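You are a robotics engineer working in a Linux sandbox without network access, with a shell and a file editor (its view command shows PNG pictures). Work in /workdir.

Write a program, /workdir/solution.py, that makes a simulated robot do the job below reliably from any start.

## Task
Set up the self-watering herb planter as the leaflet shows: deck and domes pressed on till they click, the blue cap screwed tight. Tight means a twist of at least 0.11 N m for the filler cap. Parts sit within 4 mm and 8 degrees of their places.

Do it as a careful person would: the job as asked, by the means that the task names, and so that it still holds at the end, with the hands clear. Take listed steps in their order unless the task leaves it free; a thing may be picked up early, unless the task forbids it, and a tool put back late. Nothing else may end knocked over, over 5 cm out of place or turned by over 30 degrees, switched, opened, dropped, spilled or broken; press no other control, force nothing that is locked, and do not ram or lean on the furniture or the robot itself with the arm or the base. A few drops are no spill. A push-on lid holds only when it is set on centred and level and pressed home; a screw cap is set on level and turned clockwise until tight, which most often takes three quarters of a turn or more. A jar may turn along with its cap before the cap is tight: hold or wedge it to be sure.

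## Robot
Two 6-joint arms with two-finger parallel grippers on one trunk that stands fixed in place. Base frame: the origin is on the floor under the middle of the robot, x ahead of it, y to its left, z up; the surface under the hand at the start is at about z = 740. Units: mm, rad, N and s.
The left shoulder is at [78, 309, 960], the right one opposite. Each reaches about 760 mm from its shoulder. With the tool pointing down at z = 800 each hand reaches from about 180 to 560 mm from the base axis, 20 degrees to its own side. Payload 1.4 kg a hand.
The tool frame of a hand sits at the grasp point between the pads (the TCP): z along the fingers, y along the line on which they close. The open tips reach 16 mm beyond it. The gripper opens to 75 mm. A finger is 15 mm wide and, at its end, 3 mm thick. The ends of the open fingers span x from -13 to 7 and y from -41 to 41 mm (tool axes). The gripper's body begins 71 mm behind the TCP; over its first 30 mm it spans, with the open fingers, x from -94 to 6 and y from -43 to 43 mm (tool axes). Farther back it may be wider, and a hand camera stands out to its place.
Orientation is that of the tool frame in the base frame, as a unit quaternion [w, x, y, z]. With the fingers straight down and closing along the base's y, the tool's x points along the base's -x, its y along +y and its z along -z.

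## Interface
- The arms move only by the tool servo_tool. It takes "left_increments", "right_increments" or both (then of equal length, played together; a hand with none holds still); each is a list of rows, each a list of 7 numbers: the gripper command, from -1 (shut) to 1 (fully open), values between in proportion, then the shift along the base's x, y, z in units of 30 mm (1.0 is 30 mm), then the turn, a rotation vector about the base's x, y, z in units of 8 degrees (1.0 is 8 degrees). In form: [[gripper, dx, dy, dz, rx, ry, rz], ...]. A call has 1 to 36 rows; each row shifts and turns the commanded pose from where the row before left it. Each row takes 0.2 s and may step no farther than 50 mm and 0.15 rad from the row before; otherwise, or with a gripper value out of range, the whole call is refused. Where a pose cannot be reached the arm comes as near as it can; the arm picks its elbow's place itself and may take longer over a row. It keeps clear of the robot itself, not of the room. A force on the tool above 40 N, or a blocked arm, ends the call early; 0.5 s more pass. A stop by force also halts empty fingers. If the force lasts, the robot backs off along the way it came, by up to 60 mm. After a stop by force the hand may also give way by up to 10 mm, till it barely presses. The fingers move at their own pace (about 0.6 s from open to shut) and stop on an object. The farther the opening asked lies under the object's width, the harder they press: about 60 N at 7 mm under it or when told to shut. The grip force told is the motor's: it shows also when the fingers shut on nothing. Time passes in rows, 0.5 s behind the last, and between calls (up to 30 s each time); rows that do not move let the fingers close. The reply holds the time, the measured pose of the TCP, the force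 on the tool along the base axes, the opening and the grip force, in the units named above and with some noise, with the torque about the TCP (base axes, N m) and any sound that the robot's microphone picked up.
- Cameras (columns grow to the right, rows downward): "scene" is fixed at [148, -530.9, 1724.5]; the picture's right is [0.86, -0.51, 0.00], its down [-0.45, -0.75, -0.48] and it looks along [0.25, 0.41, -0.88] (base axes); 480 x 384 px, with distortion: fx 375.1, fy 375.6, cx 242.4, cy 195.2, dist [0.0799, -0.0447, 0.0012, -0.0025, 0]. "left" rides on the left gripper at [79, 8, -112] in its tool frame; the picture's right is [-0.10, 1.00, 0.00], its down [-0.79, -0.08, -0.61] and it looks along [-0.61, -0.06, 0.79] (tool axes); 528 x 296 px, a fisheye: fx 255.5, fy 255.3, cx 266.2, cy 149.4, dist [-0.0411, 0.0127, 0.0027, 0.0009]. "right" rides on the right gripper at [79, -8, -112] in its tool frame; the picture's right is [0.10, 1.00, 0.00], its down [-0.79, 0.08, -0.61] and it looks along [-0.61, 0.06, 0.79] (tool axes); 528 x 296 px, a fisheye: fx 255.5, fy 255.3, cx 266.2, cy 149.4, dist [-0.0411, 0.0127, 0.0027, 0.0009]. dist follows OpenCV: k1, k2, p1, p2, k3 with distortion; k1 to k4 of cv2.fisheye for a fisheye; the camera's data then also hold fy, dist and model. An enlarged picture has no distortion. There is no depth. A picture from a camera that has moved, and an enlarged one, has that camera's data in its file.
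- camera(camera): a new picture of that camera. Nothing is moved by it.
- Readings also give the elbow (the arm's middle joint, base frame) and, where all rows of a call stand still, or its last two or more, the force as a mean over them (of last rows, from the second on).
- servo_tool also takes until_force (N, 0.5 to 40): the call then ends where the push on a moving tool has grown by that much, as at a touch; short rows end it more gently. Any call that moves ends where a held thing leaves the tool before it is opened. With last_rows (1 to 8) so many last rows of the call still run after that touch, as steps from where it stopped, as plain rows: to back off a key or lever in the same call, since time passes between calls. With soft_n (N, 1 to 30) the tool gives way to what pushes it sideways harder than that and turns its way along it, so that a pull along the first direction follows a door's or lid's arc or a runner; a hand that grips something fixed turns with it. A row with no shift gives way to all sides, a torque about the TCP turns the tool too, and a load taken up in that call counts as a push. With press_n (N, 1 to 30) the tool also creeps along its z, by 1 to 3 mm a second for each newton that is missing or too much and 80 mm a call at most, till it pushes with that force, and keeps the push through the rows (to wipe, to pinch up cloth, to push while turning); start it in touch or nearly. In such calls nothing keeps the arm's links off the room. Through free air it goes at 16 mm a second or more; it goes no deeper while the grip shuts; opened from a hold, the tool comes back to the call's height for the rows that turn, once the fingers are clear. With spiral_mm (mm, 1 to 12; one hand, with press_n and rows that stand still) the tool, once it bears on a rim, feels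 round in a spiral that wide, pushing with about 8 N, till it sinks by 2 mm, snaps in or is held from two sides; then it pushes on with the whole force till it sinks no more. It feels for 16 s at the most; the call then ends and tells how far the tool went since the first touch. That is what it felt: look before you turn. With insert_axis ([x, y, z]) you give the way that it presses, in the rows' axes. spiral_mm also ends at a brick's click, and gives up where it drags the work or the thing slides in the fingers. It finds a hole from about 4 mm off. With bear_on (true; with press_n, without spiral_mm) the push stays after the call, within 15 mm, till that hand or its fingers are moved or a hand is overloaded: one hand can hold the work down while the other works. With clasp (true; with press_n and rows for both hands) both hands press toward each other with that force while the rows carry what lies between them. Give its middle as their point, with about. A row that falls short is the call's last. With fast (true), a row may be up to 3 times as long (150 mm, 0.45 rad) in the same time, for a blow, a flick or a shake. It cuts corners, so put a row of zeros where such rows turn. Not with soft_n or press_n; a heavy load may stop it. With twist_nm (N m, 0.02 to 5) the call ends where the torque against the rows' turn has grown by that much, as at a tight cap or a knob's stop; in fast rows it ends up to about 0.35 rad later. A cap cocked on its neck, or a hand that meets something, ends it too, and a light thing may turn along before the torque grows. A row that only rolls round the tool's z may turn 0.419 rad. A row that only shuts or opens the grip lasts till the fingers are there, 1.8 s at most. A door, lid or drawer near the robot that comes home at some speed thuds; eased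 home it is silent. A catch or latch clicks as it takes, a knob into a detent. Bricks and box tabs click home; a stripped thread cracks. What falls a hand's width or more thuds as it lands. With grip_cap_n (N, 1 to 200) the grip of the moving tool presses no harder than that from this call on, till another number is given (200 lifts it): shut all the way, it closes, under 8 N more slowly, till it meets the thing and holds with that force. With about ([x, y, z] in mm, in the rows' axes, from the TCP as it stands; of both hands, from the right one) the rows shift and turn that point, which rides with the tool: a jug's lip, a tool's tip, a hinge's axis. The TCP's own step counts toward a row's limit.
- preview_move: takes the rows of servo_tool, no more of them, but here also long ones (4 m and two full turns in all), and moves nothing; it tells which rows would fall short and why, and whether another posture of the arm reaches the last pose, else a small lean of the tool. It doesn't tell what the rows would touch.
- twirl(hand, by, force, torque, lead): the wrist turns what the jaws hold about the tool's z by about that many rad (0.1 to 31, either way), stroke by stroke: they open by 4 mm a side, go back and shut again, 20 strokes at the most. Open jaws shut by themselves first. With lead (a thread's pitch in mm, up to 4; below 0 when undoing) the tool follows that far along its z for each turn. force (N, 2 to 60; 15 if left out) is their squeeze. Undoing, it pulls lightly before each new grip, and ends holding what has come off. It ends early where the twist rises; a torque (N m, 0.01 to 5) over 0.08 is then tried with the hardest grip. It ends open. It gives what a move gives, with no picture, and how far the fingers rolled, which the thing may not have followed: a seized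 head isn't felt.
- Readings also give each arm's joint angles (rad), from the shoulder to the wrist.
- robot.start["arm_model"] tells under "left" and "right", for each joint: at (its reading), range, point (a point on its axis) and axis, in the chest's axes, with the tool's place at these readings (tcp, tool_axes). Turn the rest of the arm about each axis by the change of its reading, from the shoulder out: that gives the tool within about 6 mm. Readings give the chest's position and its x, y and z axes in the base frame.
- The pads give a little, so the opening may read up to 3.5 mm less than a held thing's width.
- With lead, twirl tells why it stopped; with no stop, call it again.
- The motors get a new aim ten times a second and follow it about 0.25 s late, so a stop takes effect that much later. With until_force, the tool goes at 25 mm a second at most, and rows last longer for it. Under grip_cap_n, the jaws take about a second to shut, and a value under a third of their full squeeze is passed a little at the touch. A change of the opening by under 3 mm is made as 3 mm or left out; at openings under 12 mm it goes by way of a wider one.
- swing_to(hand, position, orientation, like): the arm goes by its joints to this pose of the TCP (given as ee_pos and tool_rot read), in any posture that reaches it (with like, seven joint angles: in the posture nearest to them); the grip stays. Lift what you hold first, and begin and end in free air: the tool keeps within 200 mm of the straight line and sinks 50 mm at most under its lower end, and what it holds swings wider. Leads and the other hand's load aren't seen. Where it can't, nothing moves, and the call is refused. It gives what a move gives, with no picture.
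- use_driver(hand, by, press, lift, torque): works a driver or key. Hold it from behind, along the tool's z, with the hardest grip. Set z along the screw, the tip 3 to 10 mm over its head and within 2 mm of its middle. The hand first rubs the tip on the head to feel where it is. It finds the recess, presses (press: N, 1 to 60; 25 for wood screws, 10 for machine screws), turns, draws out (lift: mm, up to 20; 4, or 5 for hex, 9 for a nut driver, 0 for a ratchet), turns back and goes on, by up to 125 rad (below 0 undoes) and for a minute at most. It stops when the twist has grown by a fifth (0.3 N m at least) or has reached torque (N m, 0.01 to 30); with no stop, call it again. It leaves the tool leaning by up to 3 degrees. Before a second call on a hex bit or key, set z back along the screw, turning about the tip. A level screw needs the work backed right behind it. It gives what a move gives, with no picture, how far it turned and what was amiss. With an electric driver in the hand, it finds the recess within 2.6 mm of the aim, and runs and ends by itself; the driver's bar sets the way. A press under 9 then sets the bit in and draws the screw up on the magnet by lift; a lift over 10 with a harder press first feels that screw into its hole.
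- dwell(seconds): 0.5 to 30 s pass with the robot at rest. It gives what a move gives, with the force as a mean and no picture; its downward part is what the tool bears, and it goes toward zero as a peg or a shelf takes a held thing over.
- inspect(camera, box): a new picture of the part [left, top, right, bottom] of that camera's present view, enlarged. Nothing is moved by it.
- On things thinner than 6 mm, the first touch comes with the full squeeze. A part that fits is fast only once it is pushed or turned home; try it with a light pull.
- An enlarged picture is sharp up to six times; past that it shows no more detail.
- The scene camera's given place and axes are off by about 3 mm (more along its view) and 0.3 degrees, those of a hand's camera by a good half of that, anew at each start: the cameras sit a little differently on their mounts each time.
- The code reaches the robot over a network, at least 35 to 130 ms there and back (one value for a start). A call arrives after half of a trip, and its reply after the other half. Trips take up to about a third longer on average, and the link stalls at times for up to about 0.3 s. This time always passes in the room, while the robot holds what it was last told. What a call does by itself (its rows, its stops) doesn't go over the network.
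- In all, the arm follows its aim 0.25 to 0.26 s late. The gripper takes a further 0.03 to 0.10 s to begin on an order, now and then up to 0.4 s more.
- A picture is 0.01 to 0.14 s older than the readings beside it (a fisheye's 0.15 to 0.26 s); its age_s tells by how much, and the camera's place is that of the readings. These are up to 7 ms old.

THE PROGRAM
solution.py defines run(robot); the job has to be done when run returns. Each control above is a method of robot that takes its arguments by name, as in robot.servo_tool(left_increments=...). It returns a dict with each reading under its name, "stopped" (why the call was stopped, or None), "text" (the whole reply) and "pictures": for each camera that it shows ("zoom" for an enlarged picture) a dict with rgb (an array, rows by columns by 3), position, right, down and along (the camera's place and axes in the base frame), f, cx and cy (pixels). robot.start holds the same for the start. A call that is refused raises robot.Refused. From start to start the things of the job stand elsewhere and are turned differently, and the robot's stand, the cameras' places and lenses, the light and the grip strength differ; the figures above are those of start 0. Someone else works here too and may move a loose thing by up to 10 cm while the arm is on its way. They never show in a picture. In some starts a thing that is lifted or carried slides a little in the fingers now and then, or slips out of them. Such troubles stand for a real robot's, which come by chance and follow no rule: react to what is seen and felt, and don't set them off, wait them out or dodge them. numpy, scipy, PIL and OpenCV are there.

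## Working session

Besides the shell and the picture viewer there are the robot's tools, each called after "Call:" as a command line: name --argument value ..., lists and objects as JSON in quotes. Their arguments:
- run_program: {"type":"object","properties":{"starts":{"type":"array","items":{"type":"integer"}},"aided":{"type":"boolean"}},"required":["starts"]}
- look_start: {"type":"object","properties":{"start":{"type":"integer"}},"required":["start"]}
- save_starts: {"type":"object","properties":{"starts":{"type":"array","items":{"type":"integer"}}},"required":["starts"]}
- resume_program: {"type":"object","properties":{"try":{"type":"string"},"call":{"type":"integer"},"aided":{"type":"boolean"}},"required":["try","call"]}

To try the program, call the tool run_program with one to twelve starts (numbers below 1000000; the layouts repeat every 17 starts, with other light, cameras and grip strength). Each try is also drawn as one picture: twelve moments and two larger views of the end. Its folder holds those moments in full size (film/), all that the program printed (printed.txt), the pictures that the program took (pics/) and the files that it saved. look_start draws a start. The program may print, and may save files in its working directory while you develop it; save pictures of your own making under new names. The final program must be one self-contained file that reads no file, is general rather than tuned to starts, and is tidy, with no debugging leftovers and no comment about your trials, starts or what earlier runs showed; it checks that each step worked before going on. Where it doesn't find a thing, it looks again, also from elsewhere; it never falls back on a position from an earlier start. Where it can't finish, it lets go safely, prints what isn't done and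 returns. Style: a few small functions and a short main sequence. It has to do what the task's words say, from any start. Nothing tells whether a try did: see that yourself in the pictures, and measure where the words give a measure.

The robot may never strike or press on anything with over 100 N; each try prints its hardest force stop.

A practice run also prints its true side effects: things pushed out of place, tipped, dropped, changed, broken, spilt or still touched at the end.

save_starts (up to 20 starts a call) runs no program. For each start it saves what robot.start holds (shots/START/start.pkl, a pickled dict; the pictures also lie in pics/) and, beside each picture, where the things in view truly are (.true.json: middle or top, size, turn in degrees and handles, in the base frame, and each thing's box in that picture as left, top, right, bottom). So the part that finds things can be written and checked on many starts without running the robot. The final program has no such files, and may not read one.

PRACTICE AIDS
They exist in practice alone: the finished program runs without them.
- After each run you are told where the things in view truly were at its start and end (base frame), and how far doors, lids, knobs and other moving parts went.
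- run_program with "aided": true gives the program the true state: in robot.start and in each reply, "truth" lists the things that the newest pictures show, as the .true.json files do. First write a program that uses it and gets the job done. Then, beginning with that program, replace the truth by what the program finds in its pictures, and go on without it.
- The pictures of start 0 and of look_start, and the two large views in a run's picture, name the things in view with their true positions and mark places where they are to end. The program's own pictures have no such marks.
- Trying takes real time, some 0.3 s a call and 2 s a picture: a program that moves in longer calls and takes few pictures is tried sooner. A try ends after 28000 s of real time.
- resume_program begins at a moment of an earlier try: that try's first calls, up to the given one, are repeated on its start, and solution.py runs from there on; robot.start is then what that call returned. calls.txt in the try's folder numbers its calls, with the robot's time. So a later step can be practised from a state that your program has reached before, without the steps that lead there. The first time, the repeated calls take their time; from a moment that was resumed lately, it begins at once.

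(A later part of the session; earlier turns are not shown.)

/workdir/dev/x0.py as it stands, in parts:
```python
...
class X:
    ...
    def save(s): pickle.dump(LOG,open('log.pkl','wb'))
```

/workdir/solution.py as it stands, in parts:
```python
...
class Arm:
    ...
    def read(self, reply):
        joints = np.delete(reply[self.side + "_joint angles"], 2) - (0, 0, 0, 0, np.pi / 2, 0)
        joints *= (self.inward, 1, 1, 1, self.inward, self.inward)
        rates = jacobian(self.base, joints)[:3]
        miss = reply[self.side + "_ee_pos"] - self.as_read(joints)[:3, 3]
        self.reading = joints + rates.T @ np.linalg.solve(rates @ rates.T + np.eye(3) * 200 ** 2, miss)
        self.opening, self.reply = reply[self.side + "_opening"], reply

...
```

Call:
run_program --starts '[130,131,132,133,134,152,136,137,172,157,142,145]'

```text
start 130: the program ran to its end; ended at 1395 s after 832 calls; force stops 0; side effects: none; picture: runs/028_start130/film.png
truly, at the start (base frame, mm): planter trough middle [515.0, 41.0, 772.0], turned -94.0 degrees; clay wick middle [440.0, -362.0, 760.0], turned -179.0 degrees; plant cup middle [738.0, 410.0, 761.0], turned 62.0 degrees; peat pellet middle [318.0, 373.0, 763.0], turned -133.0 degrees; basil marker middle [624.0, -306.0, 770.0], turned -91.0 degrees; clay wick middle [282.0, -136.0, 760.0], turned 171.0 degrees; plant cup middle [562.0, 270.0, 761.0], turned 87.0 degrees; peat pellet middle [347.0, 313.0, 763.0], turned -26.0 degrees; thyme marker middle [626.0, -166.0, 770.0], turned -91.0 degrees; clay wick middle [612.0, -79.0, 760.0], turned 110.0 degrees; plant cup middle [552.0, 542.0, 761.0], turned 172.0 degrees; peat pellet middle [429.0, 255.0, 763.0], turned 70.0 degrees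; mint marker middle [625.0, -236.0, 770.0], turned -91.0 degrees; level float middle [536.0, -198.0, 781.0], turned -96.0 degrees; planter deck middle [349.0, 66.0, 757.0], turned -93.0 degrees; seed dome middle [451.0, 359.0, 762.0], turned -169.0 degrees
truly, at the end (base frame, mm): planter trough middle [510.0, 40.0, 772.0], turned -96.0 degrees; plant cup middle [521.0, 68.0, 804.0], turned 6.0 degrees; peat pellet middle [522.0, 67.0, 810.0], turned 163.0 degrees; basil marker middle [477.0, 144.0, 832.0], turned -97.0 degrees; plant cup middle [530.0, 138.0, 804.0], turned 71.0 degrees; peat pellet middle [515.0, 0.0, 810.0], turned -78.0 degrees; thyme marker middle [470.0, 75.0, 832.0], turned -97.0 degrees; plant cup middle [514.0, -1.0, 804.0], turned 94.0 degrees; peat pellet middle [529.0, 138.0, 810.0], turned 64.0 degrees; mint marker middle [463.0, 5.0, 832.0], turned -98.0 degrees; level float middle [471.0, -66.0, 787.0], turned -82.0 degrees; planter deck middle [510.0, 40.0, 815.0], turned -96.0 degrees; seed dome middle [530.0, 138.0, 836.0], turned 168.0 degrees; seed dome middle [514.0, -1.0, 836.0], turned 66.0 degrees; seed dome middle [521.0, 68.0, 836.0], turned -41.0 degrees; filler cap middle [520.0, -72.0, 819.0], turned 77.0 degrees

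start 131: the program ran to its end; ended at 1625 s after 975 calls; force stops 0; side effects: none; picture: runs/028_start131/film.png
truly, at the start (base frame, mm): planter trough middle [506.0, 76.0, 772.0], turned -90.0 degrees; clay wick middle [570.0, -361.0, 760.0], turned -135.0 degrees; plant cup middle [365.0, 571.0, 761.0], turned 90.0 degrees; peat pellet middle [558.0, 365.0, 763.0], turned 87.0 degrees; basil marker middle [631.0, -219.0, 770.0], turned -84.0 degrees; clay wick middle [297.0, -251.0, 760.0], turned -26.0 degrees; plant cup middle [636.0, 294.0, 761.0], turned -16.0 degrees; peat pellet middle [448.0, 328.0, 763.0], turned -41.0 degrees; thyme marker middle [617.0, -80.0, 770.0], turned -84.0 degrees; clay wick middle [292.0, -306.0, 760.0], turned -138.0 degrees; plant cup middle [373.0, 287.0, 761.0], turned -22.0 degrees; peat pellet middle [564.0, 304.0, 763.0], turned 32.0 degrees; mint marker middle [624.0, -150.0, 770.0], turned -84.0 degrees; level float middle [438.0, -185.0, 781.0], turned -127.0 degrees; planter deck middle [351.0, 36.0, 757.0], turned -90.0 degrees; seed dome middle [363.0, 388.0, 762.0], turned -156.0 degrees
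truly, at the end (base frame, mm): planter trough middle [501.0, 75.0, 772.0], turned -93.0 degrees; plant cup middle [507.0, 34.0, 804.0], turned 7.0 degrees; peat pellet middle [507.0, 35.0, 810.0], turned 34.0 degrees; basil marker middle [462.0, 176.0, 832.0], turned -93.0 degrees; plant cup middle [514.0, 174.0, 804.0], turned -42.0 degrees; peat pellet middle [511.0, 104.0, 810.0], turned -74.0 degrees; thyme marker middle [459.0, 106.0, 832.0], turned -93.0 degrees; plant cup middle [510.0, 104.0, 804.0], turned -45.0 degrees; peat pellet middle [513.0, 174.0, 810.0], turned -2.0 degrees; mint marker middle [456.0, 36.0, 832.0], turned -93.0 degrees; level float middle [469.0, -34.0, 787.0], turned -118.0 degrees; planter deck middle [501.0, 75.0, 815.0], turned -93.0 degrees; seed dome middle [514.0, 174.0, 836.0], turned 163.0 degrees; seed dome middle [507.0, 34.0, 836.0], turned -3.0 degrees; seed dome middle [510.0, 104.0, 836.0], turned -159.0 degrees; filler cap middle [518.0, -36.0, 819.0], turned -19.0 degrees

start 132: the program ran to its end; ended at 1400 s after 816 calls; force stops 0; side effects: none; picture: runs/028_start132/film.png
truly, at the start (base frame, mm): planter trough middle [515.0, 38.0, 772.0], turned -91.0 degrees; clay wick middle [691.0, -222.0, 760.0], turned 113.0 degrees; plant cup middle [438.0, 362.0, 761.0], turned -73.0 degrees; peat pellet middle [419.0, 453.0, 763.0], turned 77.0 degrees; basil marker middle [541.0, -319.0, 770.0], turned -107.0 degrees; clay wick middle [427.0, -180.0, 760.0], turned 121.0 degrees; plant cup middle [363.0, 344.0, 761.0], turned 2.0 degrees; peat pellet middle [711.0, 423.0, 763.0], turned 100.0 degrees; thyme marker middle [582.0, -185.0, 770.0], turned -107.0 degrees; clay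 wick middle [464.0, -135.0, 760.0], turned 129.0 degrees; plant cup middle [338.0, 521.0, 761.0], turned 17.0 degrees; peat pellet middle [573.0, 237.0, 763.0], turned 82.0 degrees; mint marker middle [562.0, -252.0, 770.0], turned -107.0 degrees; level float middle [480.0, -195.0, 781.0], turned -56.0 degrees; planter deck middle [355.0, 64.0, 757.0], turned -99.0 degrees; seed dome middle [520.0, 392.0, 762.0], turned -77.0 degrees
truly, at the end (base frame, mm): planter trough middle [513.0, 37.0, 772.0], turned -91.0 degrees; plant cup middle [524.0, 137.0, 804.0], turned -93.0 degrees; peat pellet middle [522.0, 66.0, 810.0], turned 27.0 degrees; basil marker middle [472.0, 139.0, 832.0], turned -92.0 degrees; plant cup middle [522.0, 67.0, 804.0], turned -40.0 degrees; peat pellet middle [520.0, -3.0, 810.0], turned 52.0 degrees; thyme marker middle [470.0, 69.0, 832.0], turned -92.0 degrees; plant cup middle [520.0, -3.0, 804.0], turned -54.0 degrees; peat pellet middle [524.0, 138.0, 810.0], turned 20.0 degrees; mint marker middle [468.0, -1.0, 832.0], turned -91.0 degrees; level float middle [483.0, -72.0, 787.0], turned -39.0 degrees; planter deck middle [513.0, 37.0, 815.0], turned -92.0 degrees; seed dome middle [522.0, 67.0, 836.0], turned -138.0 degrees; seed dome middle [524.0, 137.0, 836.0], turned -68.0 degrees; seed dome middle [520.0, -3.0, 836.0], turned -97.0 degrees; filler cap middle [532.0, -73.0, 819.0], turned -74.0 degrees

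start 133: the program ran to its end; ended at 1480 s after 878 calls; force stops 0; side effects: none; picture: runs/028_start133/film.png
truly, at the start (base frame, mm): planter trough middle [549.0, -69.0, 772.0], turned -81.0 degrees; clay wick middle [548.0, -249.0, 760.0], turned -10.0 degrees; plant cup middle [309.0, 202.0, 761.0], turned 121.0 degrees; peat pellet middle [423.0, 211.0, 763.0], turned -163.0 degrees; basil marker middle [522.0, -450.0, 770.0], turned -87.0 degrees; clay wick middle [429.0, -371.0, 760.0], turned 124.0 degrees; plant cup middle [387.0, 454.0, 761.0], turned -93.0 degrees; peat pellet middle [633.0, 298.0, 763.0], turned -164.0 degrees; thyme marker middle [514.0, -310.0, 770.0], turned -87.0 degrees; clay wick middle [280.0, -131.0, 760.0], turned 124.0 degrees; plant cup middle [516.0, 353.0, 761.0], turned 11.0 degrees; peat pellet middle [363.0, 305.0, 763.0], turned 48.0 degrees; mint marker middle [518.0, -380.0, 770.0], turned -87.0 degrees; level float middle [458.0, -320.0, 781.0], turned -110.0 degrees; planter deck middle [373.0, -43.0, 757.0], turned -93.0 degrees; seed dome middle [496.0, 254.0, 762.0], turned 173.0 degrees
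truly, at the end (base frame, mm): planter trough middle [546.0, -70.0, 772.0], turned -82.0 degrees; plant cup middle [541.0, 31.0, 804.0], turned 127.0 degrees; peat pellet middle [550.0, -39.0, 810.0], turned 150.0 degrees; basil marker middle [489.0, 23.0, 832.0], turned -82.0 degrees; plant cup middle [560.0, -108.0, 804.0], turned -176.0 degrees; peat pellet middle [542.0, 31.0, 810.0], turned 174.0 degrees; thyme marker middle [499.0, -46.0, 832.0], turned -82.0 degrees; plant cup middle [550.0, -39.0, 804.0], turned -54.0 degrees; peat pellet middle [560.0, -108.0, 810.0], turned -26.0 degrees; mint marker middle [508.0, -115.0, 832.0], turned -82.0 degrees; level float middle [534.0, -182.0, 787.0], turned -117.0 degrees; planter deck middle [546.0, -70.0, 815.0], turned -82.0 degrees; seed dome middle [560.0, -108.0, 836.0], turned 80.0 degrees; seed dome middle [550.0, -39.0, 836.0], turned -98.0 degrees; seed dome middle [541.0, 31.0, 836.0], turned 141.0 degrees; filler cap middle [582.0, -176.0, 819.0], turned 46.0 degrees

start 134: the program ran to its end; ended at 1662 s after 959 calls; force stops 0; side effects: none; picture: runs/028_start134/film.png
truly, at the start (base frame, mm): planter trough middle [510.0, -74.0, 772.0], turned -90.0 degrees; clay wick middle [407.0, -419.0, 760.0], turned 17.0 degrees; plant cup middle [418.0, 221.0, 761.0], turned 172.0 degrees; peat pellet middle [572.0, 311.0, 763.0], turned -93.0 degrees; basil marker middle [573.0, -419.0, 770.0], turned -73.0 degrees; clay wick middle [656.0, -403.0, 760.0], turned 175.0 degrees; plant cup middle [590.0, 133.0, 761.0], turned -41.0 degrees; peat pellet middle [615.0, -41.0, 763.0], turned -178.0 degrees; thyme marker middle [533.0, -285.0, 770.0], turned -73.0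 degrees; clay wick middle [482.0, -378.0, 760.0], turned -176.0 degrees; plant cup middle [340.0, 386.0, 761.0], turned 140.0 degrees; peat pellet middle [478.0, 146.0, 763.0], turned 159.0 degrees; mint marker middle [553.0, -352.0, 770.0], turned -73.0 degrees; level float middle [438.0, -287.0, 781.0], turned -106.0 degrees; planter deck middle [342.0, 6.0, 757.0], turned -93.0 degrees; seed dome middle [417.0, 337.0, 762.0], turned -87.0 degrees
truly, at the end (base frame, mm): planter trough middle [510.0, -74.0, 772.0], turned -89.0 degrees; plant cup middle [518.0, -44.0, 804.0], turned 144.0 degrees; peat pellet middle [519.0, 26.0, 810.0], turned -123.0 degrees; basil marker middle [465.0, 26.0, 832.0], turned -89.0 degrees; plant cup middle [518.0, 26.0, 804.0], turned -51.0 degrees; peat pellet middle [519.0, -114.0, 810.0], turned 179.0 degrees; thyme marker middle [466.0, -44.0, 832.0], turned -89.0 degrees; plant cup middle [519.0, -114.0, 804.0], turned 44.0 degrees; peat pellet middle [518.0, -44.0, 810.0], turned 141.0 degrees; mint marker middle [466.0, -114.0, 832.0], turned -89.0 degrees; level float middle [483.0, -185.0, 787.0], turned -85.0 degrees; planter deck middle [510.0, -74.0, 815.0], turned -89.0 degrees; seed dome middle [518.0, -44.0, 836.0], turned -141.0 degrees; seed dome middle [519.0, -114.0, 836.0], turned 124.0 degrees; seed dome middle [518.0, 26.0, 836.0], turned -166.0 degrees; filler cap middle [533.0, -184.0, 819.0], turned 174.0 degrees

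start 152: the program ran to its end; ended at 1553 s after 895 calls; force stops 0; side effects: none; picture: runs/028_start152/film.png
truly, at the start (base frame, mm): planter trough middle [540.0, -21.0, 772.0], turned -90.0 degrees; clay wick middle [572.0, -196.0, 760.0], turned -21.0 degrees; plant cup middle [502.0, 244.0, 761.0], turned -104.0 degrees; peat pellet middle [574.0, 203.0, 763.0], turned 111.0 degrees; basil marker middle [528.0, -398.0, 770.0], turned -94.0 degrees; clay wick middle [423.0, -398.0, 760.0], turned -120.0 degrees; plant cup middle [330.0, 519.0, 761.0], turned 3.0 degrees; peat pellet middle [303.0, 231.0, 763.0], turned -68.0 degrees; thyme marker middle [538.0, -258.0, 770.0], turned -94.0 degrees; clay wick middle [627.0, -310.0, 760.0], turned 4.0 degrees; plant cup middle [308.0, 439.0, 761.0], turned 43.0 degrees; peat pellet middle [759.0, 356.0, 763.0], turned 8.0 degrees; mint marker middle [533.0, -328.0, 770.0], turned -94.0 degrees; level float middle [462.0, -264.0, 781.0], turned -73.0 degrees; planter deck middle [361.0, -15.0, 757.0], turned -91.0 degrees; seed dome middle [418.0, 374.0, 762.0], turned -108.0 degrees
truly, at the end (base frame, mm): planter trough middle [537.0, -22.0, 772.0], turned -91.0 degrees; plant cup middle [548.0, 78.0, 804.0], turned -127.0 degrees; peat pellet middle [548.0, 77.0, 810.0], turned 99.0 degrees; basil marker middle [495.0, 79.0, 832.0], turned -90.0 degrees; plant cup middle [545.0, -62.0, 804.0], turned -96.0 degrees; peat pellet middle [545.0, -62.0, 810.0], turned -111.0 degrees; thyme marker middle [494.0, 9.0, 832.0], turned -91.0 degrees; plant cup middle [547.0, 8.0, 804.0], turned -53.0 degrees; peat pellet middle [547.0, 8.0, 810.0], turned -31.0 degrees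; mint marker middle [492.0, -61.0, 832.0], turned -91.0 degrees; level float middle [508.0, -131.0, 787.0], turned -55.0 degrees; planter deck middle [537.0, -22.0, 815.0], turned -91.0 degrees; seed dome middle [545.0, -62.0, 836.0], turned -151.0 degrees; seed dome middle [548.0, 78.0, 836.0], turned -164.0 degrees; seed dome middle [547.0, 8.0, 836.0], turned 174.0 degrees; filler cap middle [557.0, -132.0, 819.0], turned -111.0 degrees

start 136: the program ran to its end; ended at 1398 s after 822 calls; force stops 0; side effects: none; picture: runs/028_start136/film.png
truly, at the start (base frame, mm): planter trough middle [543.0, 39.0, 772.0], turned -106.0 degrees; clay wick middle [308.0, -324.0, 760.0], turned 63.0 degrees; plant cup middle [409.0, 415.0, 761.0], turned 84.0 degrees; peat pellet middle [530.0, 359.0, 763.0], turned 117.0 degrees; basil marker middle [543.0, -365.0, 770.0], turned -90.0 degrees; clay wick middle [472.0, -254.0, 760.0], turned -119.0 degrees; plant cup middle [357.0, 317.0, 761.0], turned -156.0 degrees; peat pellet middle [639.0, 270.0, 763.0], turned -61.0 degrees; thyme marker middle [544.0, -225.0, 770.0], turned -90.0 degrees; clay wick middle [662.0, -257.0, 760.0], turned -66.0 degrees; plant cup middle [477.0, 551.0, 761.0], turned 159.0 degrees; peat pellet middle [549.0, 273.0, 763.0], turned -149.0 degrees; mint marker middle [543.0, -295.0, 770.0], turned -90.0 degrees; level float middle [593.0, -240.0, 781.0], turned -116.0 degrees; planter deck middle [348.0, 63.0, 757.0], turned -92.0 degrees; seed dome middle [394.0, 535.0, 762.0], turned 18.0 degrees
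truly, at the end (base frame, mm): planter trough middle [541.0, 39.0, 772.0], turned -107.0 degrees; plant cup middle [558.0, 65.0, 804.0], turned 23.0 degrees; peat pellet middle [538.0, -1.0, 810.0], turned 78.0 degrees; basil marker middle [528.0, 147.0, 832.0], turned -107.0 degrees; plant cup middle [578.0, 132.0, 804.0], turned -174.0 degrees; peat pellet middle [558.0, 65.0, 810.0], turned -90.0 degrees; thyme marker middle [507.0, 81.0, 832.0], turned -108.0 degrees; plant cup middle [537.0, -1.0, 804.0], turned 99.0 degrees; peat pellet middle [577.0, 132.0, 810.0], turned -169.0 degrees; mint marker middle [487.0, 14.0, 832.0], turned -107.0 degrees; level float middle [482.0, -58.0, 787.0], turned -106.0 degrees; planter deck middle [541.0, 39.0, 815.0], turned -107.0 degrees; seed dome middle [537.0, -1.0, 836.0], turned -19.0 degrees; seed dome middle [578.0, 132.0, 836.0], turned 55.0 degrees; seed dome middle [558.0, 65.0, 836.0], turned 58.0 degrees; filler cap middle [530.0, -73.0, 819.0], turned -157.0 degrees

start 137: the program ran to its end; ended at 1508 s after 851 calls; force stops 0; side effects: none; picture: runs/028_start137/film.png
truly, at the start (base frame, mm): planter trough middle [530.0, 33.0, 772.0], turned -93.0 degrees; clay wick middle [516.0, -196.0, 760.0], turned -121.0 degrees; plant cup middle [619.0, 278.0, 761.0], turned 77.0 degrees; peat pellet middle [341.0, 355.0, 763.0], turned -180.0 degrees; basil marker middle [580.0, -336.0, 770.0], turned -89.0 degrees; clay wick middle [439.0, -386.0, 760.0], turned 3.0 degrees; plant cup middle [421.0, 418.0, 761.0], turned 26.0 degrees; peat pellet middle [573.0, 365.0, 763.0], turned -106.0 degrees; thyme marker middle [577.0, -196.0, 770.0], turned -89.0 degrees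; clay wick middle [766.0, -260.0, 760.0], turned 152.0 degrees; plant cup middle [395.0, 496.0, 761.0], turned -178.0 degrees; peat pellet middle [305.0, 407.0, 763.0], turned 85.0 degrees; mint marker middle [579.0, -266.0, 770.0], turned -89.0 degrees; level float middle [521.0, -238.0, 781.0], turned -77.0 degrees; planter deck middle [358.0, 45.0, 757.0], turned -93.0 degrees; seed dome middle [448.0, 312.0, 762.0], turned 58.0 degrees
truly, at the end (base frame, mm): planter trough middle [527.0, 32.0, 772.0], turned -94.0 degrees; plant cup middle [543.0, 131.0, 804.0], turned 55.0 degrees; peat pellet middle [538.0, 61.0, 810.0], turned 162.0 degrees; basil marker middle [491.0, 134.0, 832.0], turned -95.0 degrees; plant cup middle [538.0, 61.0, 804.0], turned -23.0 degrees; peat pellet middle [544.0, 132.0, 810.0], turned -148.0 degrees; thyme marker middle [486.0, 65.0, 832.0], turned -94.0 degrees; plant cup middle [533.0, -9.0, 804.0], turned 110.0 degrees; peat pellet middle [533.0, -8.0, 810.0], turned -21.0 degrees; mint marker middle [480.0, -5.0, 832.0], turned -95.0 degrees; level float middle [491.0, -75.0, 787.0], turned -61.0 degrees; planter deck middle [527.0, 32.0, 815.0], turned -94.0 degrees; seed dome middle [543.0, 131.0, 836.0], turned 34.0 degrees; seed dome middle [538.0, 61.0, 836.0], turned 58.0 degrees; seed dome middle [533.0, -9.0, 836.0], turned 102.0 degrees; filler cap middle [541.0, -80.0, 819.0], turned -73.0 degrees

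start 172: the program ran to its end; ended at 1644 s after 908 calls; force stops 0; side effects: none; picture: runs/028_start172/film.png
truly, at the start (base frame, mm): planter trough middle [548.0, 124.0, 772.0], turned 87.0 degrees; clay wick middle [479.0, -257.0, 760.0], turned 121.0 degrees; plant cup middle [484.0, 482.0, 761.0], turned -152.0 degrees; peat pellet middle [527.0, 385.0, 763.0], turned -93.0 degrees; basil marker middle [567.0, -225.0, 770.0], turned -84.0 degrees; clay wick middle [544.0, -325.0, 760.0], turned 133.0 degrees; plant cup middle [572.0, 662.0, 761.0], turned 76.0 degrees; peat pellet middle [617.0, 328.0, 763.0], turned 151.0 degrees; thyme marker middle [552.0, -86.0, 770.0], turned -84.0 degrees; clay wick middle [288.0, -262.0, 760.0], turned 15.0 degrees; plant cup middle [382.0, 662.0, 761.0], turned 104.0 degrees; peat pellet middle [636.0, 563.0, 763.0], turned -49.0 degrees; mint marker middle [559.0, -155.0, 770.0], turned -84.0 degrees; level float middle [457.0, -74.0, 781.0], turned -70.0 degrees; planter deck middle [352.0, 128.0, 757.0], turned -94.0 degrees; seed dome middle [304.0, 515.0, 762.0], turned -33.0 degrees
truly, at the end (base frame, mm): planter trough middle [548.0, 124.0, 772.0], turned 87.0 degrees; plant cup middle [536.0, 24.0, 804.0], turned 145.0 degrees; peat pellet middle [539.0, 95.0, 810.0], turned -127.0 degrees; basil marker middle [588.0, 22.0, 832.0], turned -93.0 degrees; plant cup middle [539.0, 95.0, 804.0], turned 4.0 degrees; peat pellet middle [535.0, 23.0, 810.0], turned 120.0 degrees; thyme marker middle [591.0, 92.0, 832.0], turned -93.0 degrees; plant cup middle [543.0, 164.0, 804.0], turned 32.0 degrees; peat pellet middle [543.0, 164.0, 810.0], turned -91.0 degrees;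 mint marker middle [594.0, 161.0, 832.0], turned -93.0 degrees; level float middle [581.0, 233.0, 787.0], turned -32.0 degrees; planter deck middle [548.0, 124.0, 815.0], turned 87.0 degrees; seed dome middle [543.0, 164.0, 836.0], turned -96.0 degrees; seed dome middle [539.0, 95.0, 836.0], turned 104.0 degrees; seed dome middle [536.0, 24.0, 836.0], turned -178.0 degrees; filler cap middle [532.0, 235.0, 819.0], turned 4.0 degrees

start 157: the program ran to its end; ended at 1412 s after 797 calls; force stops 0; side effects: none; picture: runs/028_start157/film.png
truly, at the start (base frame, mm): planter trough middle [520.0, 35.0, 772.0], turned 85.0 degrees; clay wick middle [233.0, -174.0, 760.0], turned 105.0 degrees; plant cup middle [259.0, 268.0, 761.0], turned -159.0 degrees; peat pellet middle [284.0, 514.0, 763.0], turned -24.0 degrees; basil marker middle [502.0, -310.0, 770.0], turned -92.0 degrees; clay wick middle [538.0, -371.0, 760.0], turned -28.0 degrees; plant cup middle [384.0, 332.0, 761.0], turned -36.0 degrees; peat pellet middle [606.0, 362.0, 763.0], turned -62.0 degrees; thyme marker middle [506.0, -170.0, 770.0], turned -92.0 degrees; clay wick middle [364.0, -134.0, 760.0], turned -118.0 degrees; plant cup middle [269.0, 410.0, 761.0], turned -159.0 degrees; peat pellet middle [690.0, 430.0, 763.0], turned -151.0 degrees; mint marker middle [504.0, -240.0, 770.0], turned -92.0 degrees; level float middle [397.0, -193.0, 781.0], turned -59.0 degrees; planter deck middle [285.0, 42.0, 757.0], turned -90.0 degrees; seed dome middle [527.0, 282.0, 762.0], turned 13.0 degrees
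truly, at the end (base frame, mm): planter trough middle [520.0, 36.0, 772.0], turned 85.0 degrees; plant cup middle [510.0, 6.0, 804.0], turned -126.0 degrees; peat pellet middle [517.0, 76.0, 810.0], turned -102.0 degrees; basil marker middle [556.0, -67.0, 832.0], turned -95.0 degrees; plant cup middle [504.0, -64.0, 804.0], turned -70.0 degrees; peat pellet middle [505.0, -64.0, 810.0], turned -114.0 degrees; thyme marker middle [562.0, 3.0, 832.0], turned -94.0 degrees; plant cup middle [516.0, 76.0, 804.0], turned 118.0 degrees; peat pellet middle [510.0, 6.0, 810.0], turned 166.0 degrees; mint marker middle [567.0, 72.0, 832.0], turned -94.0 degrees; level float middle [557.0, 143.0, 787.0], turned -24.0 degrees; planter deck middle [520.0, 36.0, 815.0], turned 85.0 degrees; seed dome middle [504.0, -64.0, 836.0], turned -22.0 degrees; seed dome middle [510.0, 6.0, 836.0], turned -39.0 degrees; seed dome middle [516.0, 76.0, 836.0], turned 104.0 degrees; filler cap middle [507.0, 147.0, 819.0], turned -27.0 degrees

start 142: the program ran to its end; ended at 1644 s after 976 calls; force stops 0; side effects: none; picture: runs/028_start142/film.png
truly, at the start (base frame, mm): planter trough middle [554.0, 61.0, 772.0], turned -93.0 degrees; clay wick middle [417.0, -242.0, 760.0], turned -153.0 degrees; plant cup middle [594.0, 564.0, 761.0], turned 9.0 degrees; peat pellet middle [474.0, 321.0, 763.0], turned 101.0 degrees; basil marker middle [570.0, -311.0, 770.0], turned -71.0 degrees; clay wick middle [309.0, -181.0, 760.0], turned -140.0 degrees; plant cup middle [315.0, 279.0, 761.0], turned 175.0 degrees; peat pellet middle [509.0, 260.0, 763.0], turned -67.0 degrees; thyme marker middle [525.0, -179.0, 770.0], turned -71.0 degrees; clay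 wick middle [575.0, -396.0, 760.0], turned -156.0 degrees; plant cup middle [381.0, 472.0, 761.0], turned -160.0 degrees; peat pellet middle [406.0, 263.0, 763.0], turned -11.0 degrees; mint marker middle [547.0, -245.0, 770.0], turned -71.0 degrees; level float middle [433.0, -150.0, 781.0], turned -113.0 degrees; planter deck middle [352.0, 47.0, 757.0], turned -90.0 degrees; seed dome middle [610.0, 288.0, 762.0], turned 171.0 degrees
truly, at the end (base frame, mm): planter trough middle [552.0, 61.0, 772.0], turned -94.0 degrees; plant cup middle [557.0, 20.0, 804.0], turned -47.0 degrees; peat pellet middle [567.0, 160.0, 810.0], turned 77.0 degrees; basil marker middle [515.0, 163.0, 832.0], turned -94.0 degrees; plant cup middle [567.0, 160.0, 804.0], turned -159.0 degrees; peat pellet middle [558.0, 21.0, 810.0], turned -70.0 degrees; thyme marker middle [509.0, 94.0, 832.0], turned -95.0 degrees; plant cup middle [562.0, 90.0, 804.0], turned 148.0 degrees; peat pellet middle [562.0, 90.0, 810.0], turned -28.0 degrees; mint marker middle [505.0, 24.0, 832.0], turned -94.0 degrees; level float middle [517.0, -47.0, 787.0], turned -107.0 degrees; planter deck middle [552.0, 61.0, 815.0], turned -94.0 degrees; seed dome middle [557.0, 20.0, 836.0], turned -177.0 degrees; seed dome middle [567.0, 160.0, 836.0], turned 68.0 degrees; seed dome middle [562.0, 90.0, 836.0], turned -118.0 degrees; filler cap middle [566.0, -50.0, 819.0], turned -136.0 degrees

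start 145: the program ran to its end; ended at 1417 s after 845 calls; force stops 0; side effects: none; picture: runs/028_start145/film.png
truly, at the start (base frame, mm): planter trough middle [524.0, -48.0, 772.0], turned -90.0 degrees; clay wick middle [300.0, -345.0, 760.0], turned 75.0 degrees; plant cup middle [409.0, 297.0, 761.0], turned 127.0 degrees; peat pellet middle [656.0, 376.0, 763.0], turned 75.0 degrees; basil marker middle [524.0, -463.0, 770.0], turned -97.0 degrees; clay wick middle [536.0, -253.0, 760.0], turned -73.0 degrees; plant cup middle [741.0, 155.0, 761.0], turned 103.0 degrees; peat pellet middle [639.0, 111.0, 763.0], turned 31.0 degrees; thyme marker middle [541.0, -324.0, 770.0], turned -97.0 degrees; clay wick middle [380.0, -417.0, 760.0], turned -42.0 degrees; plant cup middle [567.0, 181.0, 761.0], turned 21.0 degrees; peat pellet middle [495.0, 150.0, 763.0], turned 116.0 degrees; mint marker middle [532.0, -393.0, 770.0], turned -97.0 degrees; level float middle [418.0, -195.0, 781.0], turned -74.0 degrees; planter deck middle [353.0, 1.0, 757.0], turned -76.0 degrees; seed dome middle [728.0, 238.0, 762.0], turned 117.0 degrees
truly, at the end (base frame, mm): planter trough middle [521.0, -49.0, 772.0], turned -91.0 degrees; plant cup middle [528.0, -90.0, 804.0], turned 44.0 degrees; peat pellet middle [531.0, -20.0, 810.0], turned 24.0 degrees; basil marker middle [480.0, 52.0, 832.0], turned -91.0 degrees; plant cup middle [531.0, -19.0, 804.0], turned 30.0 degrees; peat pellet middle [528.0, -89.0, 810.0], turned -1.0 degrees; plant cup middle [532.0, 50.0, 804.0], turned 2.0 degrees; peat pellet middle [532.0, 50.0, 810.0], turned 145.0 degrees; mint marker middle [477.0, -88.0, 832.0], turned -91.0 degrees; level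 float middle [491.0, -159.0, 787.0], turned -76.0 degrees; planter deck middle [521.0, -49.0, 815.0], turned -91.0 degrees; seed dome middle [532.0, 50.0, 836.0], turned 96.0 degrees; seed dome middle [531.0, -19.0, 836.0], turned -120.0 degrees; seed dome middle [528.0, -90.0, 836.0], turned -17.0 degrees; filler cap middle [541.0, -159.0, 819.0], turned 1.0 degrees; wick holder middle [369.0, -318.0, 748.0], turned -90.0 degrees
```

```bash
cd /workdir && ls runs/028_start145 runs/028_start145/film && wc solution.py && python -c "import ast;ast.parse(open('solution.py').read())" && grep -nE "open\(|pickle|truth|DEV|print\(" solution.py; cat runs/028_start145/printed.txt | tail -40
```

```text
runs/028_start145:
calls.txt
film
film.png
pics
printed.txt
solution.py

runs/028_start145/film:
00_0s.png
01_42s.png
02_101s.png
03_151s.png
04_214s.png
05_338s.png
06_471s.png
07_729s.png
08_854s.png
09_1004s.png
10_1238s.png
11_1417s.png
 1906 12207 94581 solution.py
1904:        print(f"Not done: {', '.join(to_do)} ({trouble}).")
```

View /workdir/runs/028_start145/film.png

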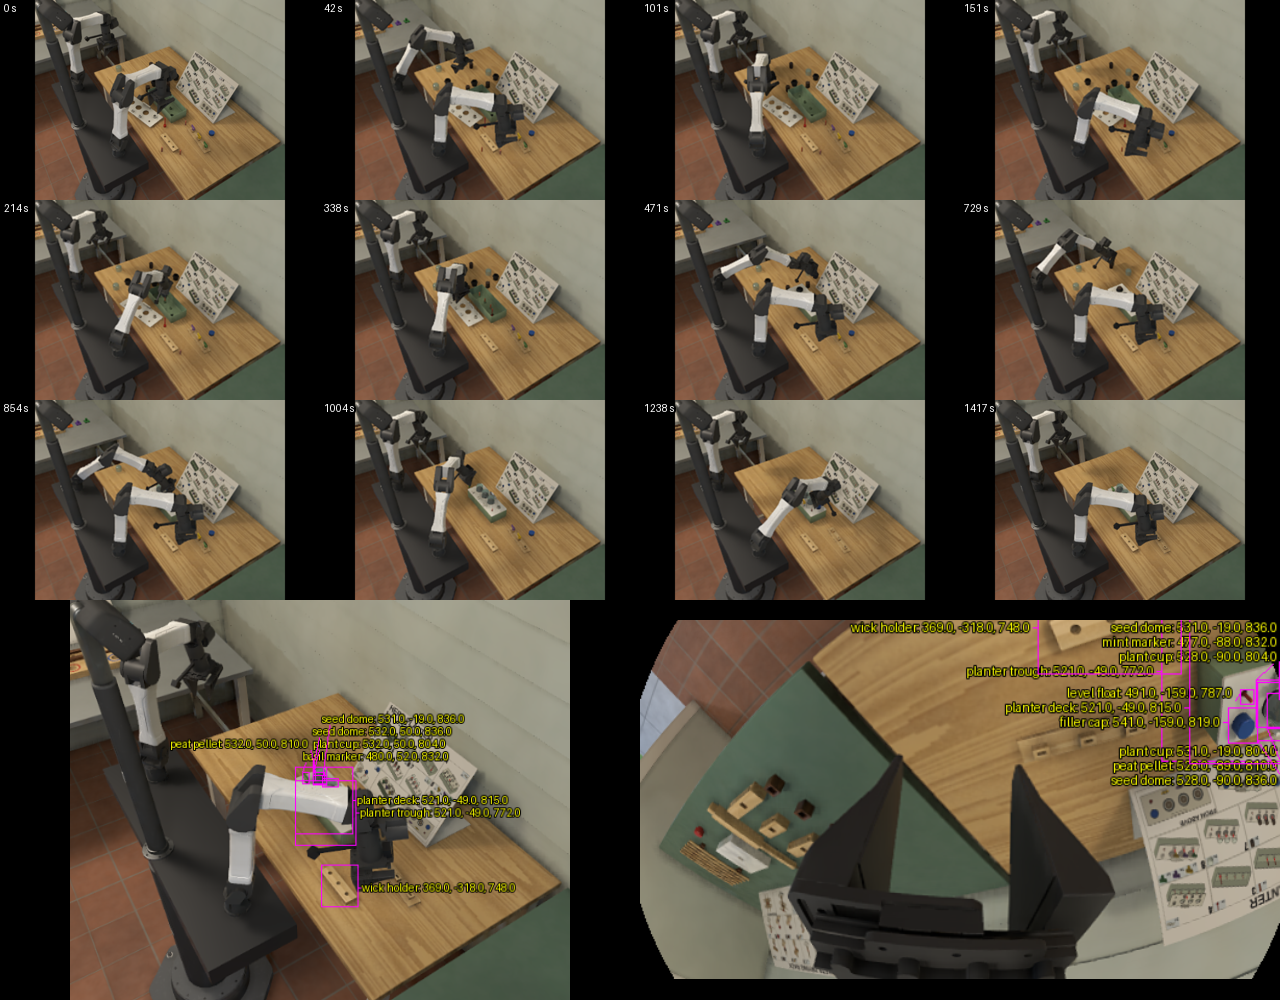

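```bash
cd /workdir && cmp solution.py runs/028_start145/solution.py && echo same; ls runs/028_start145/pics | grep png | tail -30; python - <<'E'
import glob
from PIL import Image
fs=sorted(glob.glob('runs/028_start145/pics/*right*.png')+glob.glob('runs/028_start145/pics/*zoom*.png'),key=lambda f:int(f.split('/')[-1].split('_')[0]))[-12:]
print(fs)
W=Image.new('RGB',(528*3,296*4))
for i,f in enumerate(fs):
    im=Image.open(f).convert('RGB'); im.thumbnail((528,296)); W.paste(im,((i%3)*528,(i//3)*296))
W.save('/tmp/last145.png')
E
```

```text
same
779_right.png
780_zoom.png
782_zoom.png
790_right.png
791_zoom.png
798_right.png
799_zoom.png
807_right.png
808_zoom.png
814_right.png
815_zoom.png
823_right.png
824_zoom.png
832_right.png
833_zoom.png
840_right.png
841_zoom.png
848_right.png
849_zoom.png
857_right.png
858_zoom.png
865_right.png
866_zoom.png
872_right.png
873_zoom.png
881_right.png
882_zoom.png
891_right.png
892_zoom.png
901_right.png
['runs/028_start145/pics/849_zoom.png', 'runs/028_start145/pics/857_right.png', 'runs/028_start145/pics/858_zoom.png', 'runs/028_start145/pics/865_right.png', 'runs/028_start145/pics/866_zoom.png', 'runs/028_start145/pics/872_right.png', 'runs/028_start145/pics/873_zoom.png', 'runs/028_start145/pics/881_right.png', 'runs/028_start145/pics/882_zoom.png', 'runs/028_start145/pics/891_right.png', 'runs/028_start145/pics/892_zoom.png', 'runs/028_start145/pics/901_right.png']
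```

View /tmp/last145.png

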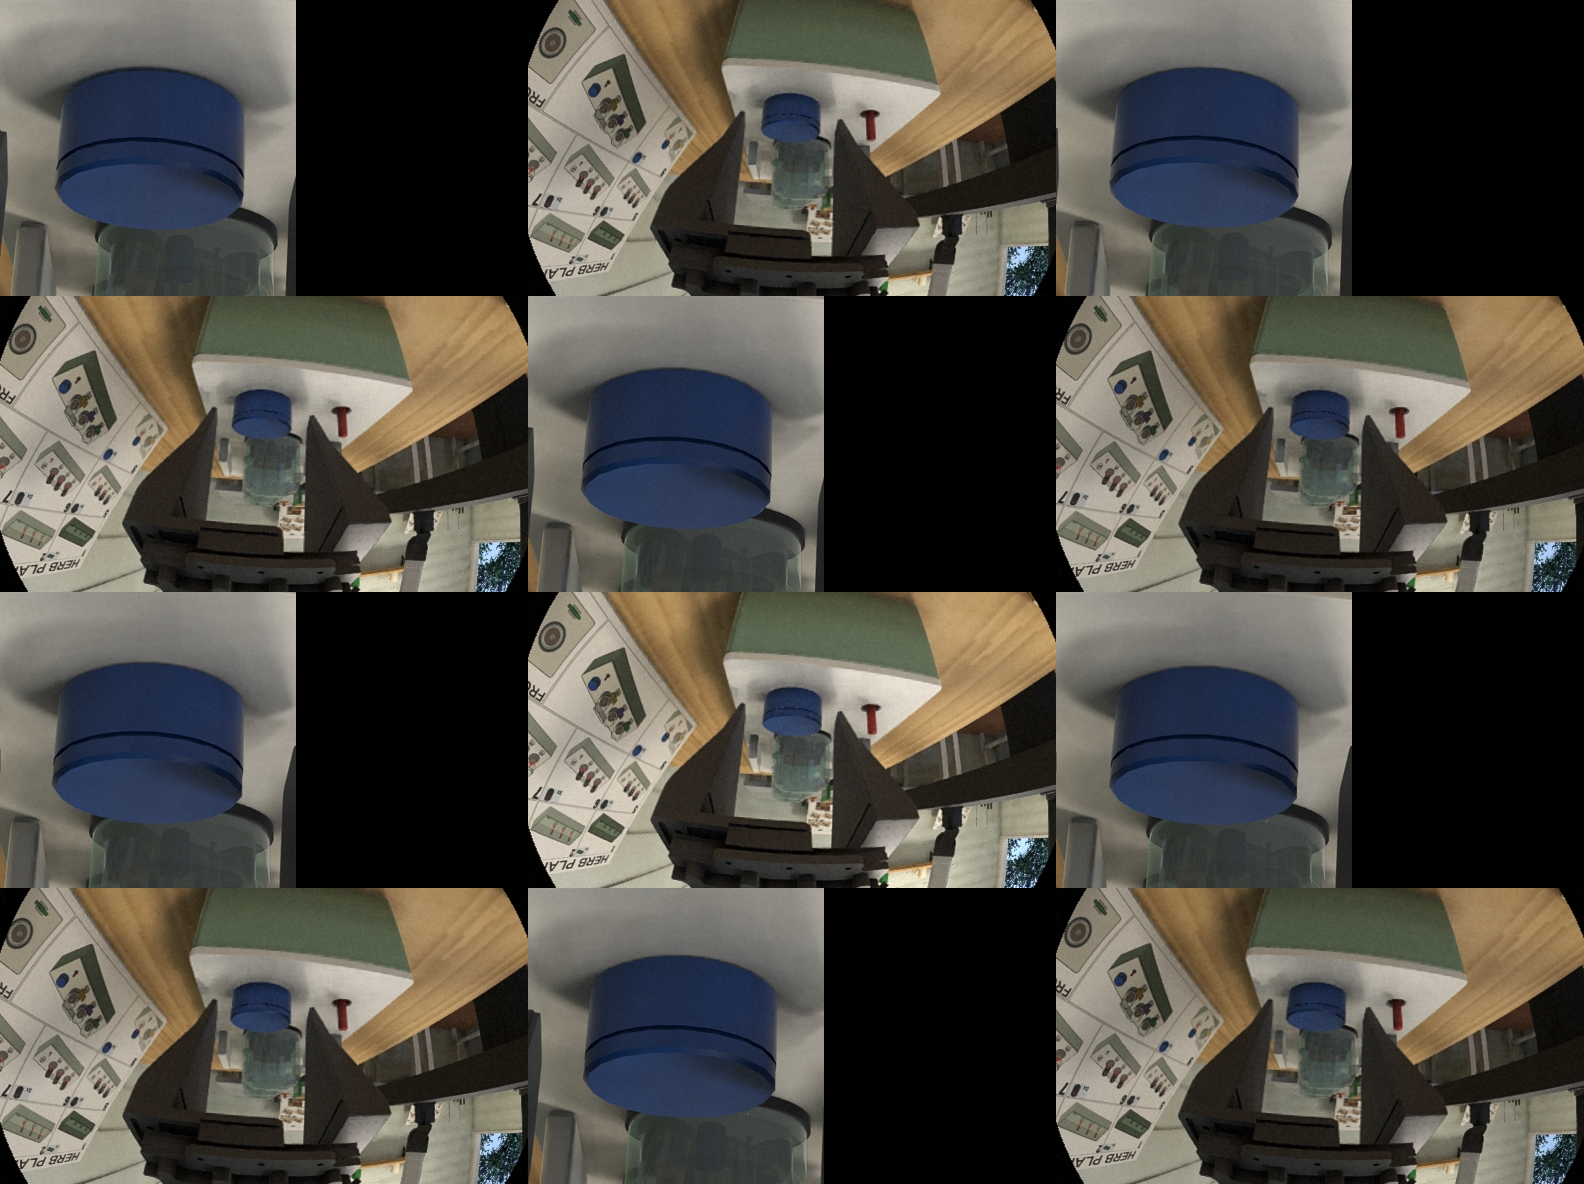

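```bash
cd /workdir && python - <<'E'
import glob
from PIL import Image, ImageDraw
fs=sorted(glob.glob('runs/028_start145/pics/*right*.png')+glob.glob('runs/028_start145/pics/*left*.png'),key=lambda f:int(f.split('/')[-1].split('_')[0]))
fs=[f for f in fs if int(f.split('/')[-1].split('_')[0])<785][-12:]
W=Image.new('RGB',(528*3,296*4))
for i,f in enumerate(fs):
    im=Image.open(f).convert('RGB'); im.thumbnail((528,296)); ImageDraw.Draw(im).text((4,4),f.split('/')[-1],fill='yellow'); W.paste(im,((i%3)*528,(i//3)*296))
W.save('/tmp/last145b.png')
E
head -12 runs/028_start145/calls.txt | cut -c1-220
for d in runs/028_start*; do echo $d $(wc -l < $d/calls.txt) $(grep -ciE "thud|left the|slip|leaves|fell" $d/calls.txt); done
cat runs/028_start*/calls.txt | sed -E 's/[-0-9.]+//g' | cut -c1-120 | sort | uniq -c | sort -rn | head -30
```

```text
1 0.8 s swing_to
2 3.8 s servo_tool
3 4.6 s swing_to
4 7.7 s servo_tool
5 8.5 s swing_to
6 12.3 s servo_tool
7 12.4 s camera
8 13.2 s swing_to
9 15.8 s servo_tool
10 15.8 s camera
11 16.6 s swing_to
12 19.4 s servo_tool
runs/028_start130 832 0
runs/028_start131 975 0
runs/028_start132 816 0
runs/028_start133 878 0
runs/028_start134 959 0
runs/028_start136 822 0
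runs/028_start137 851 0
runs/028_start142 976 0
runs/028_start145 845 0
runs/028_start152 895 0
runs/028_start157 797 0
runs/028_start172 908 0
   5437   s servo_tool
   1842   s camera
   1679   s swing_to
   1596   s inspect
```

View /tmp/last145b.png

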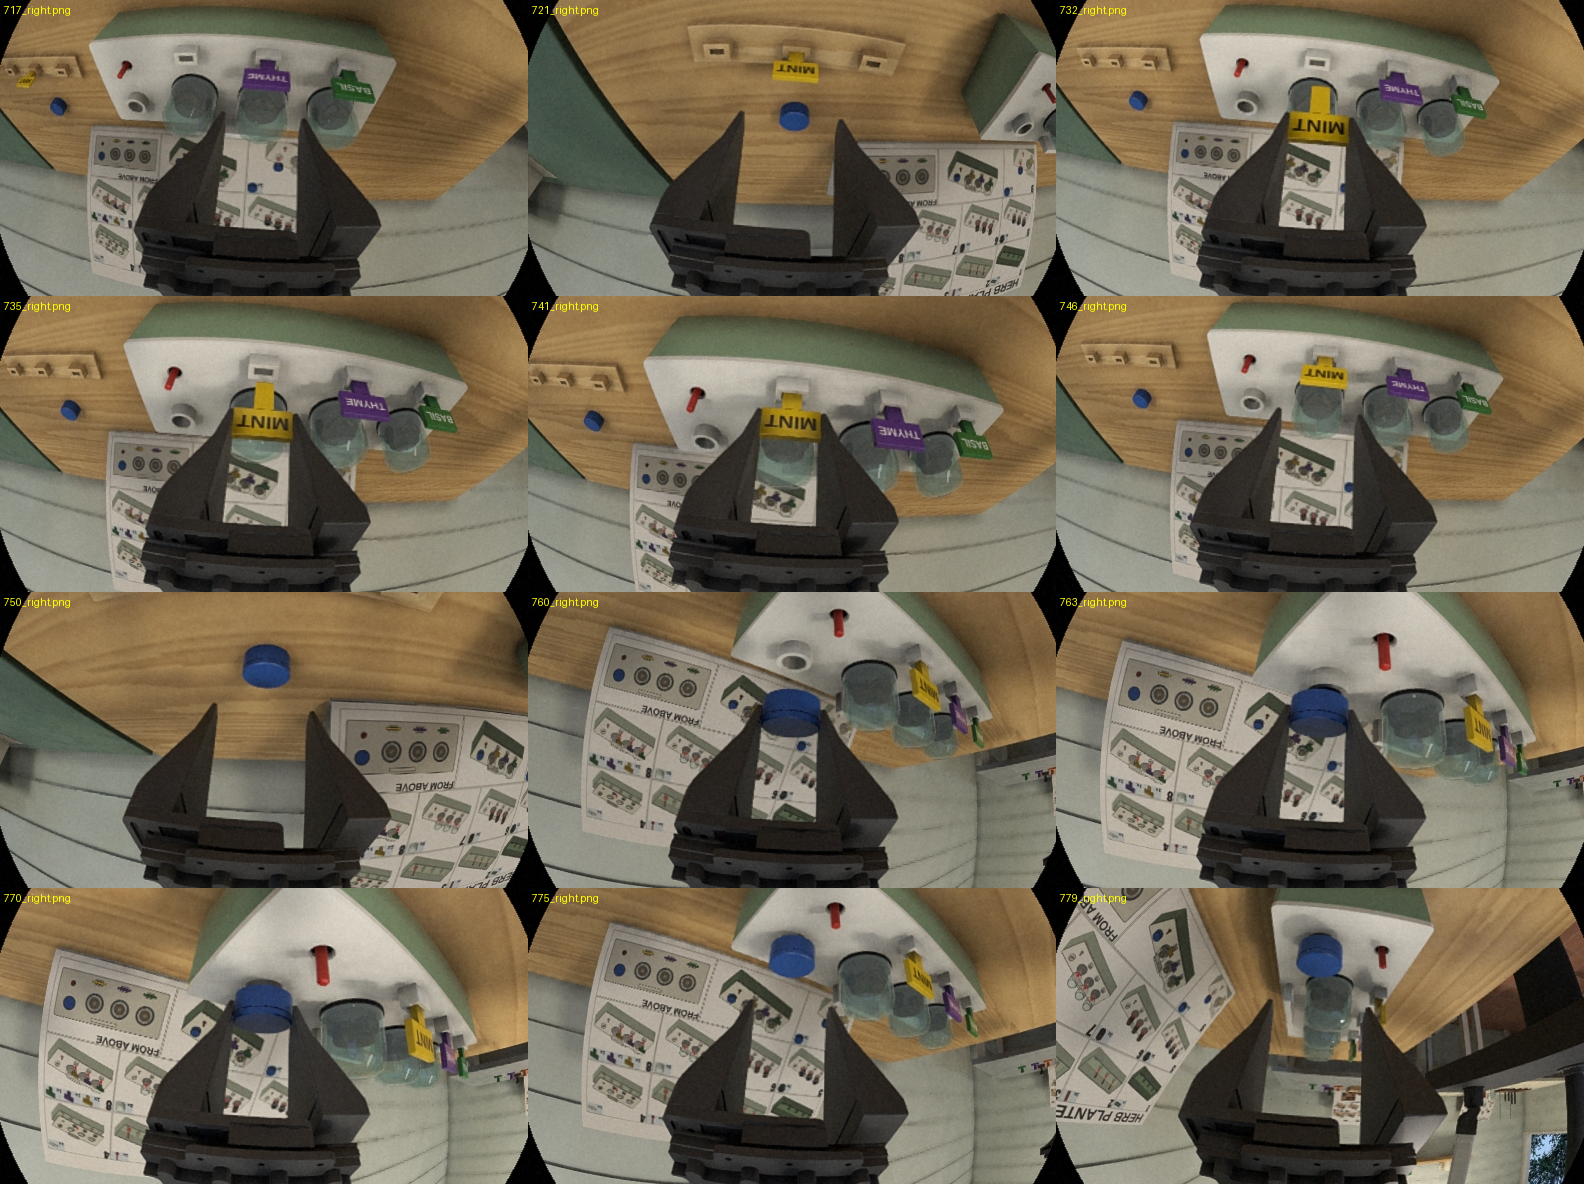

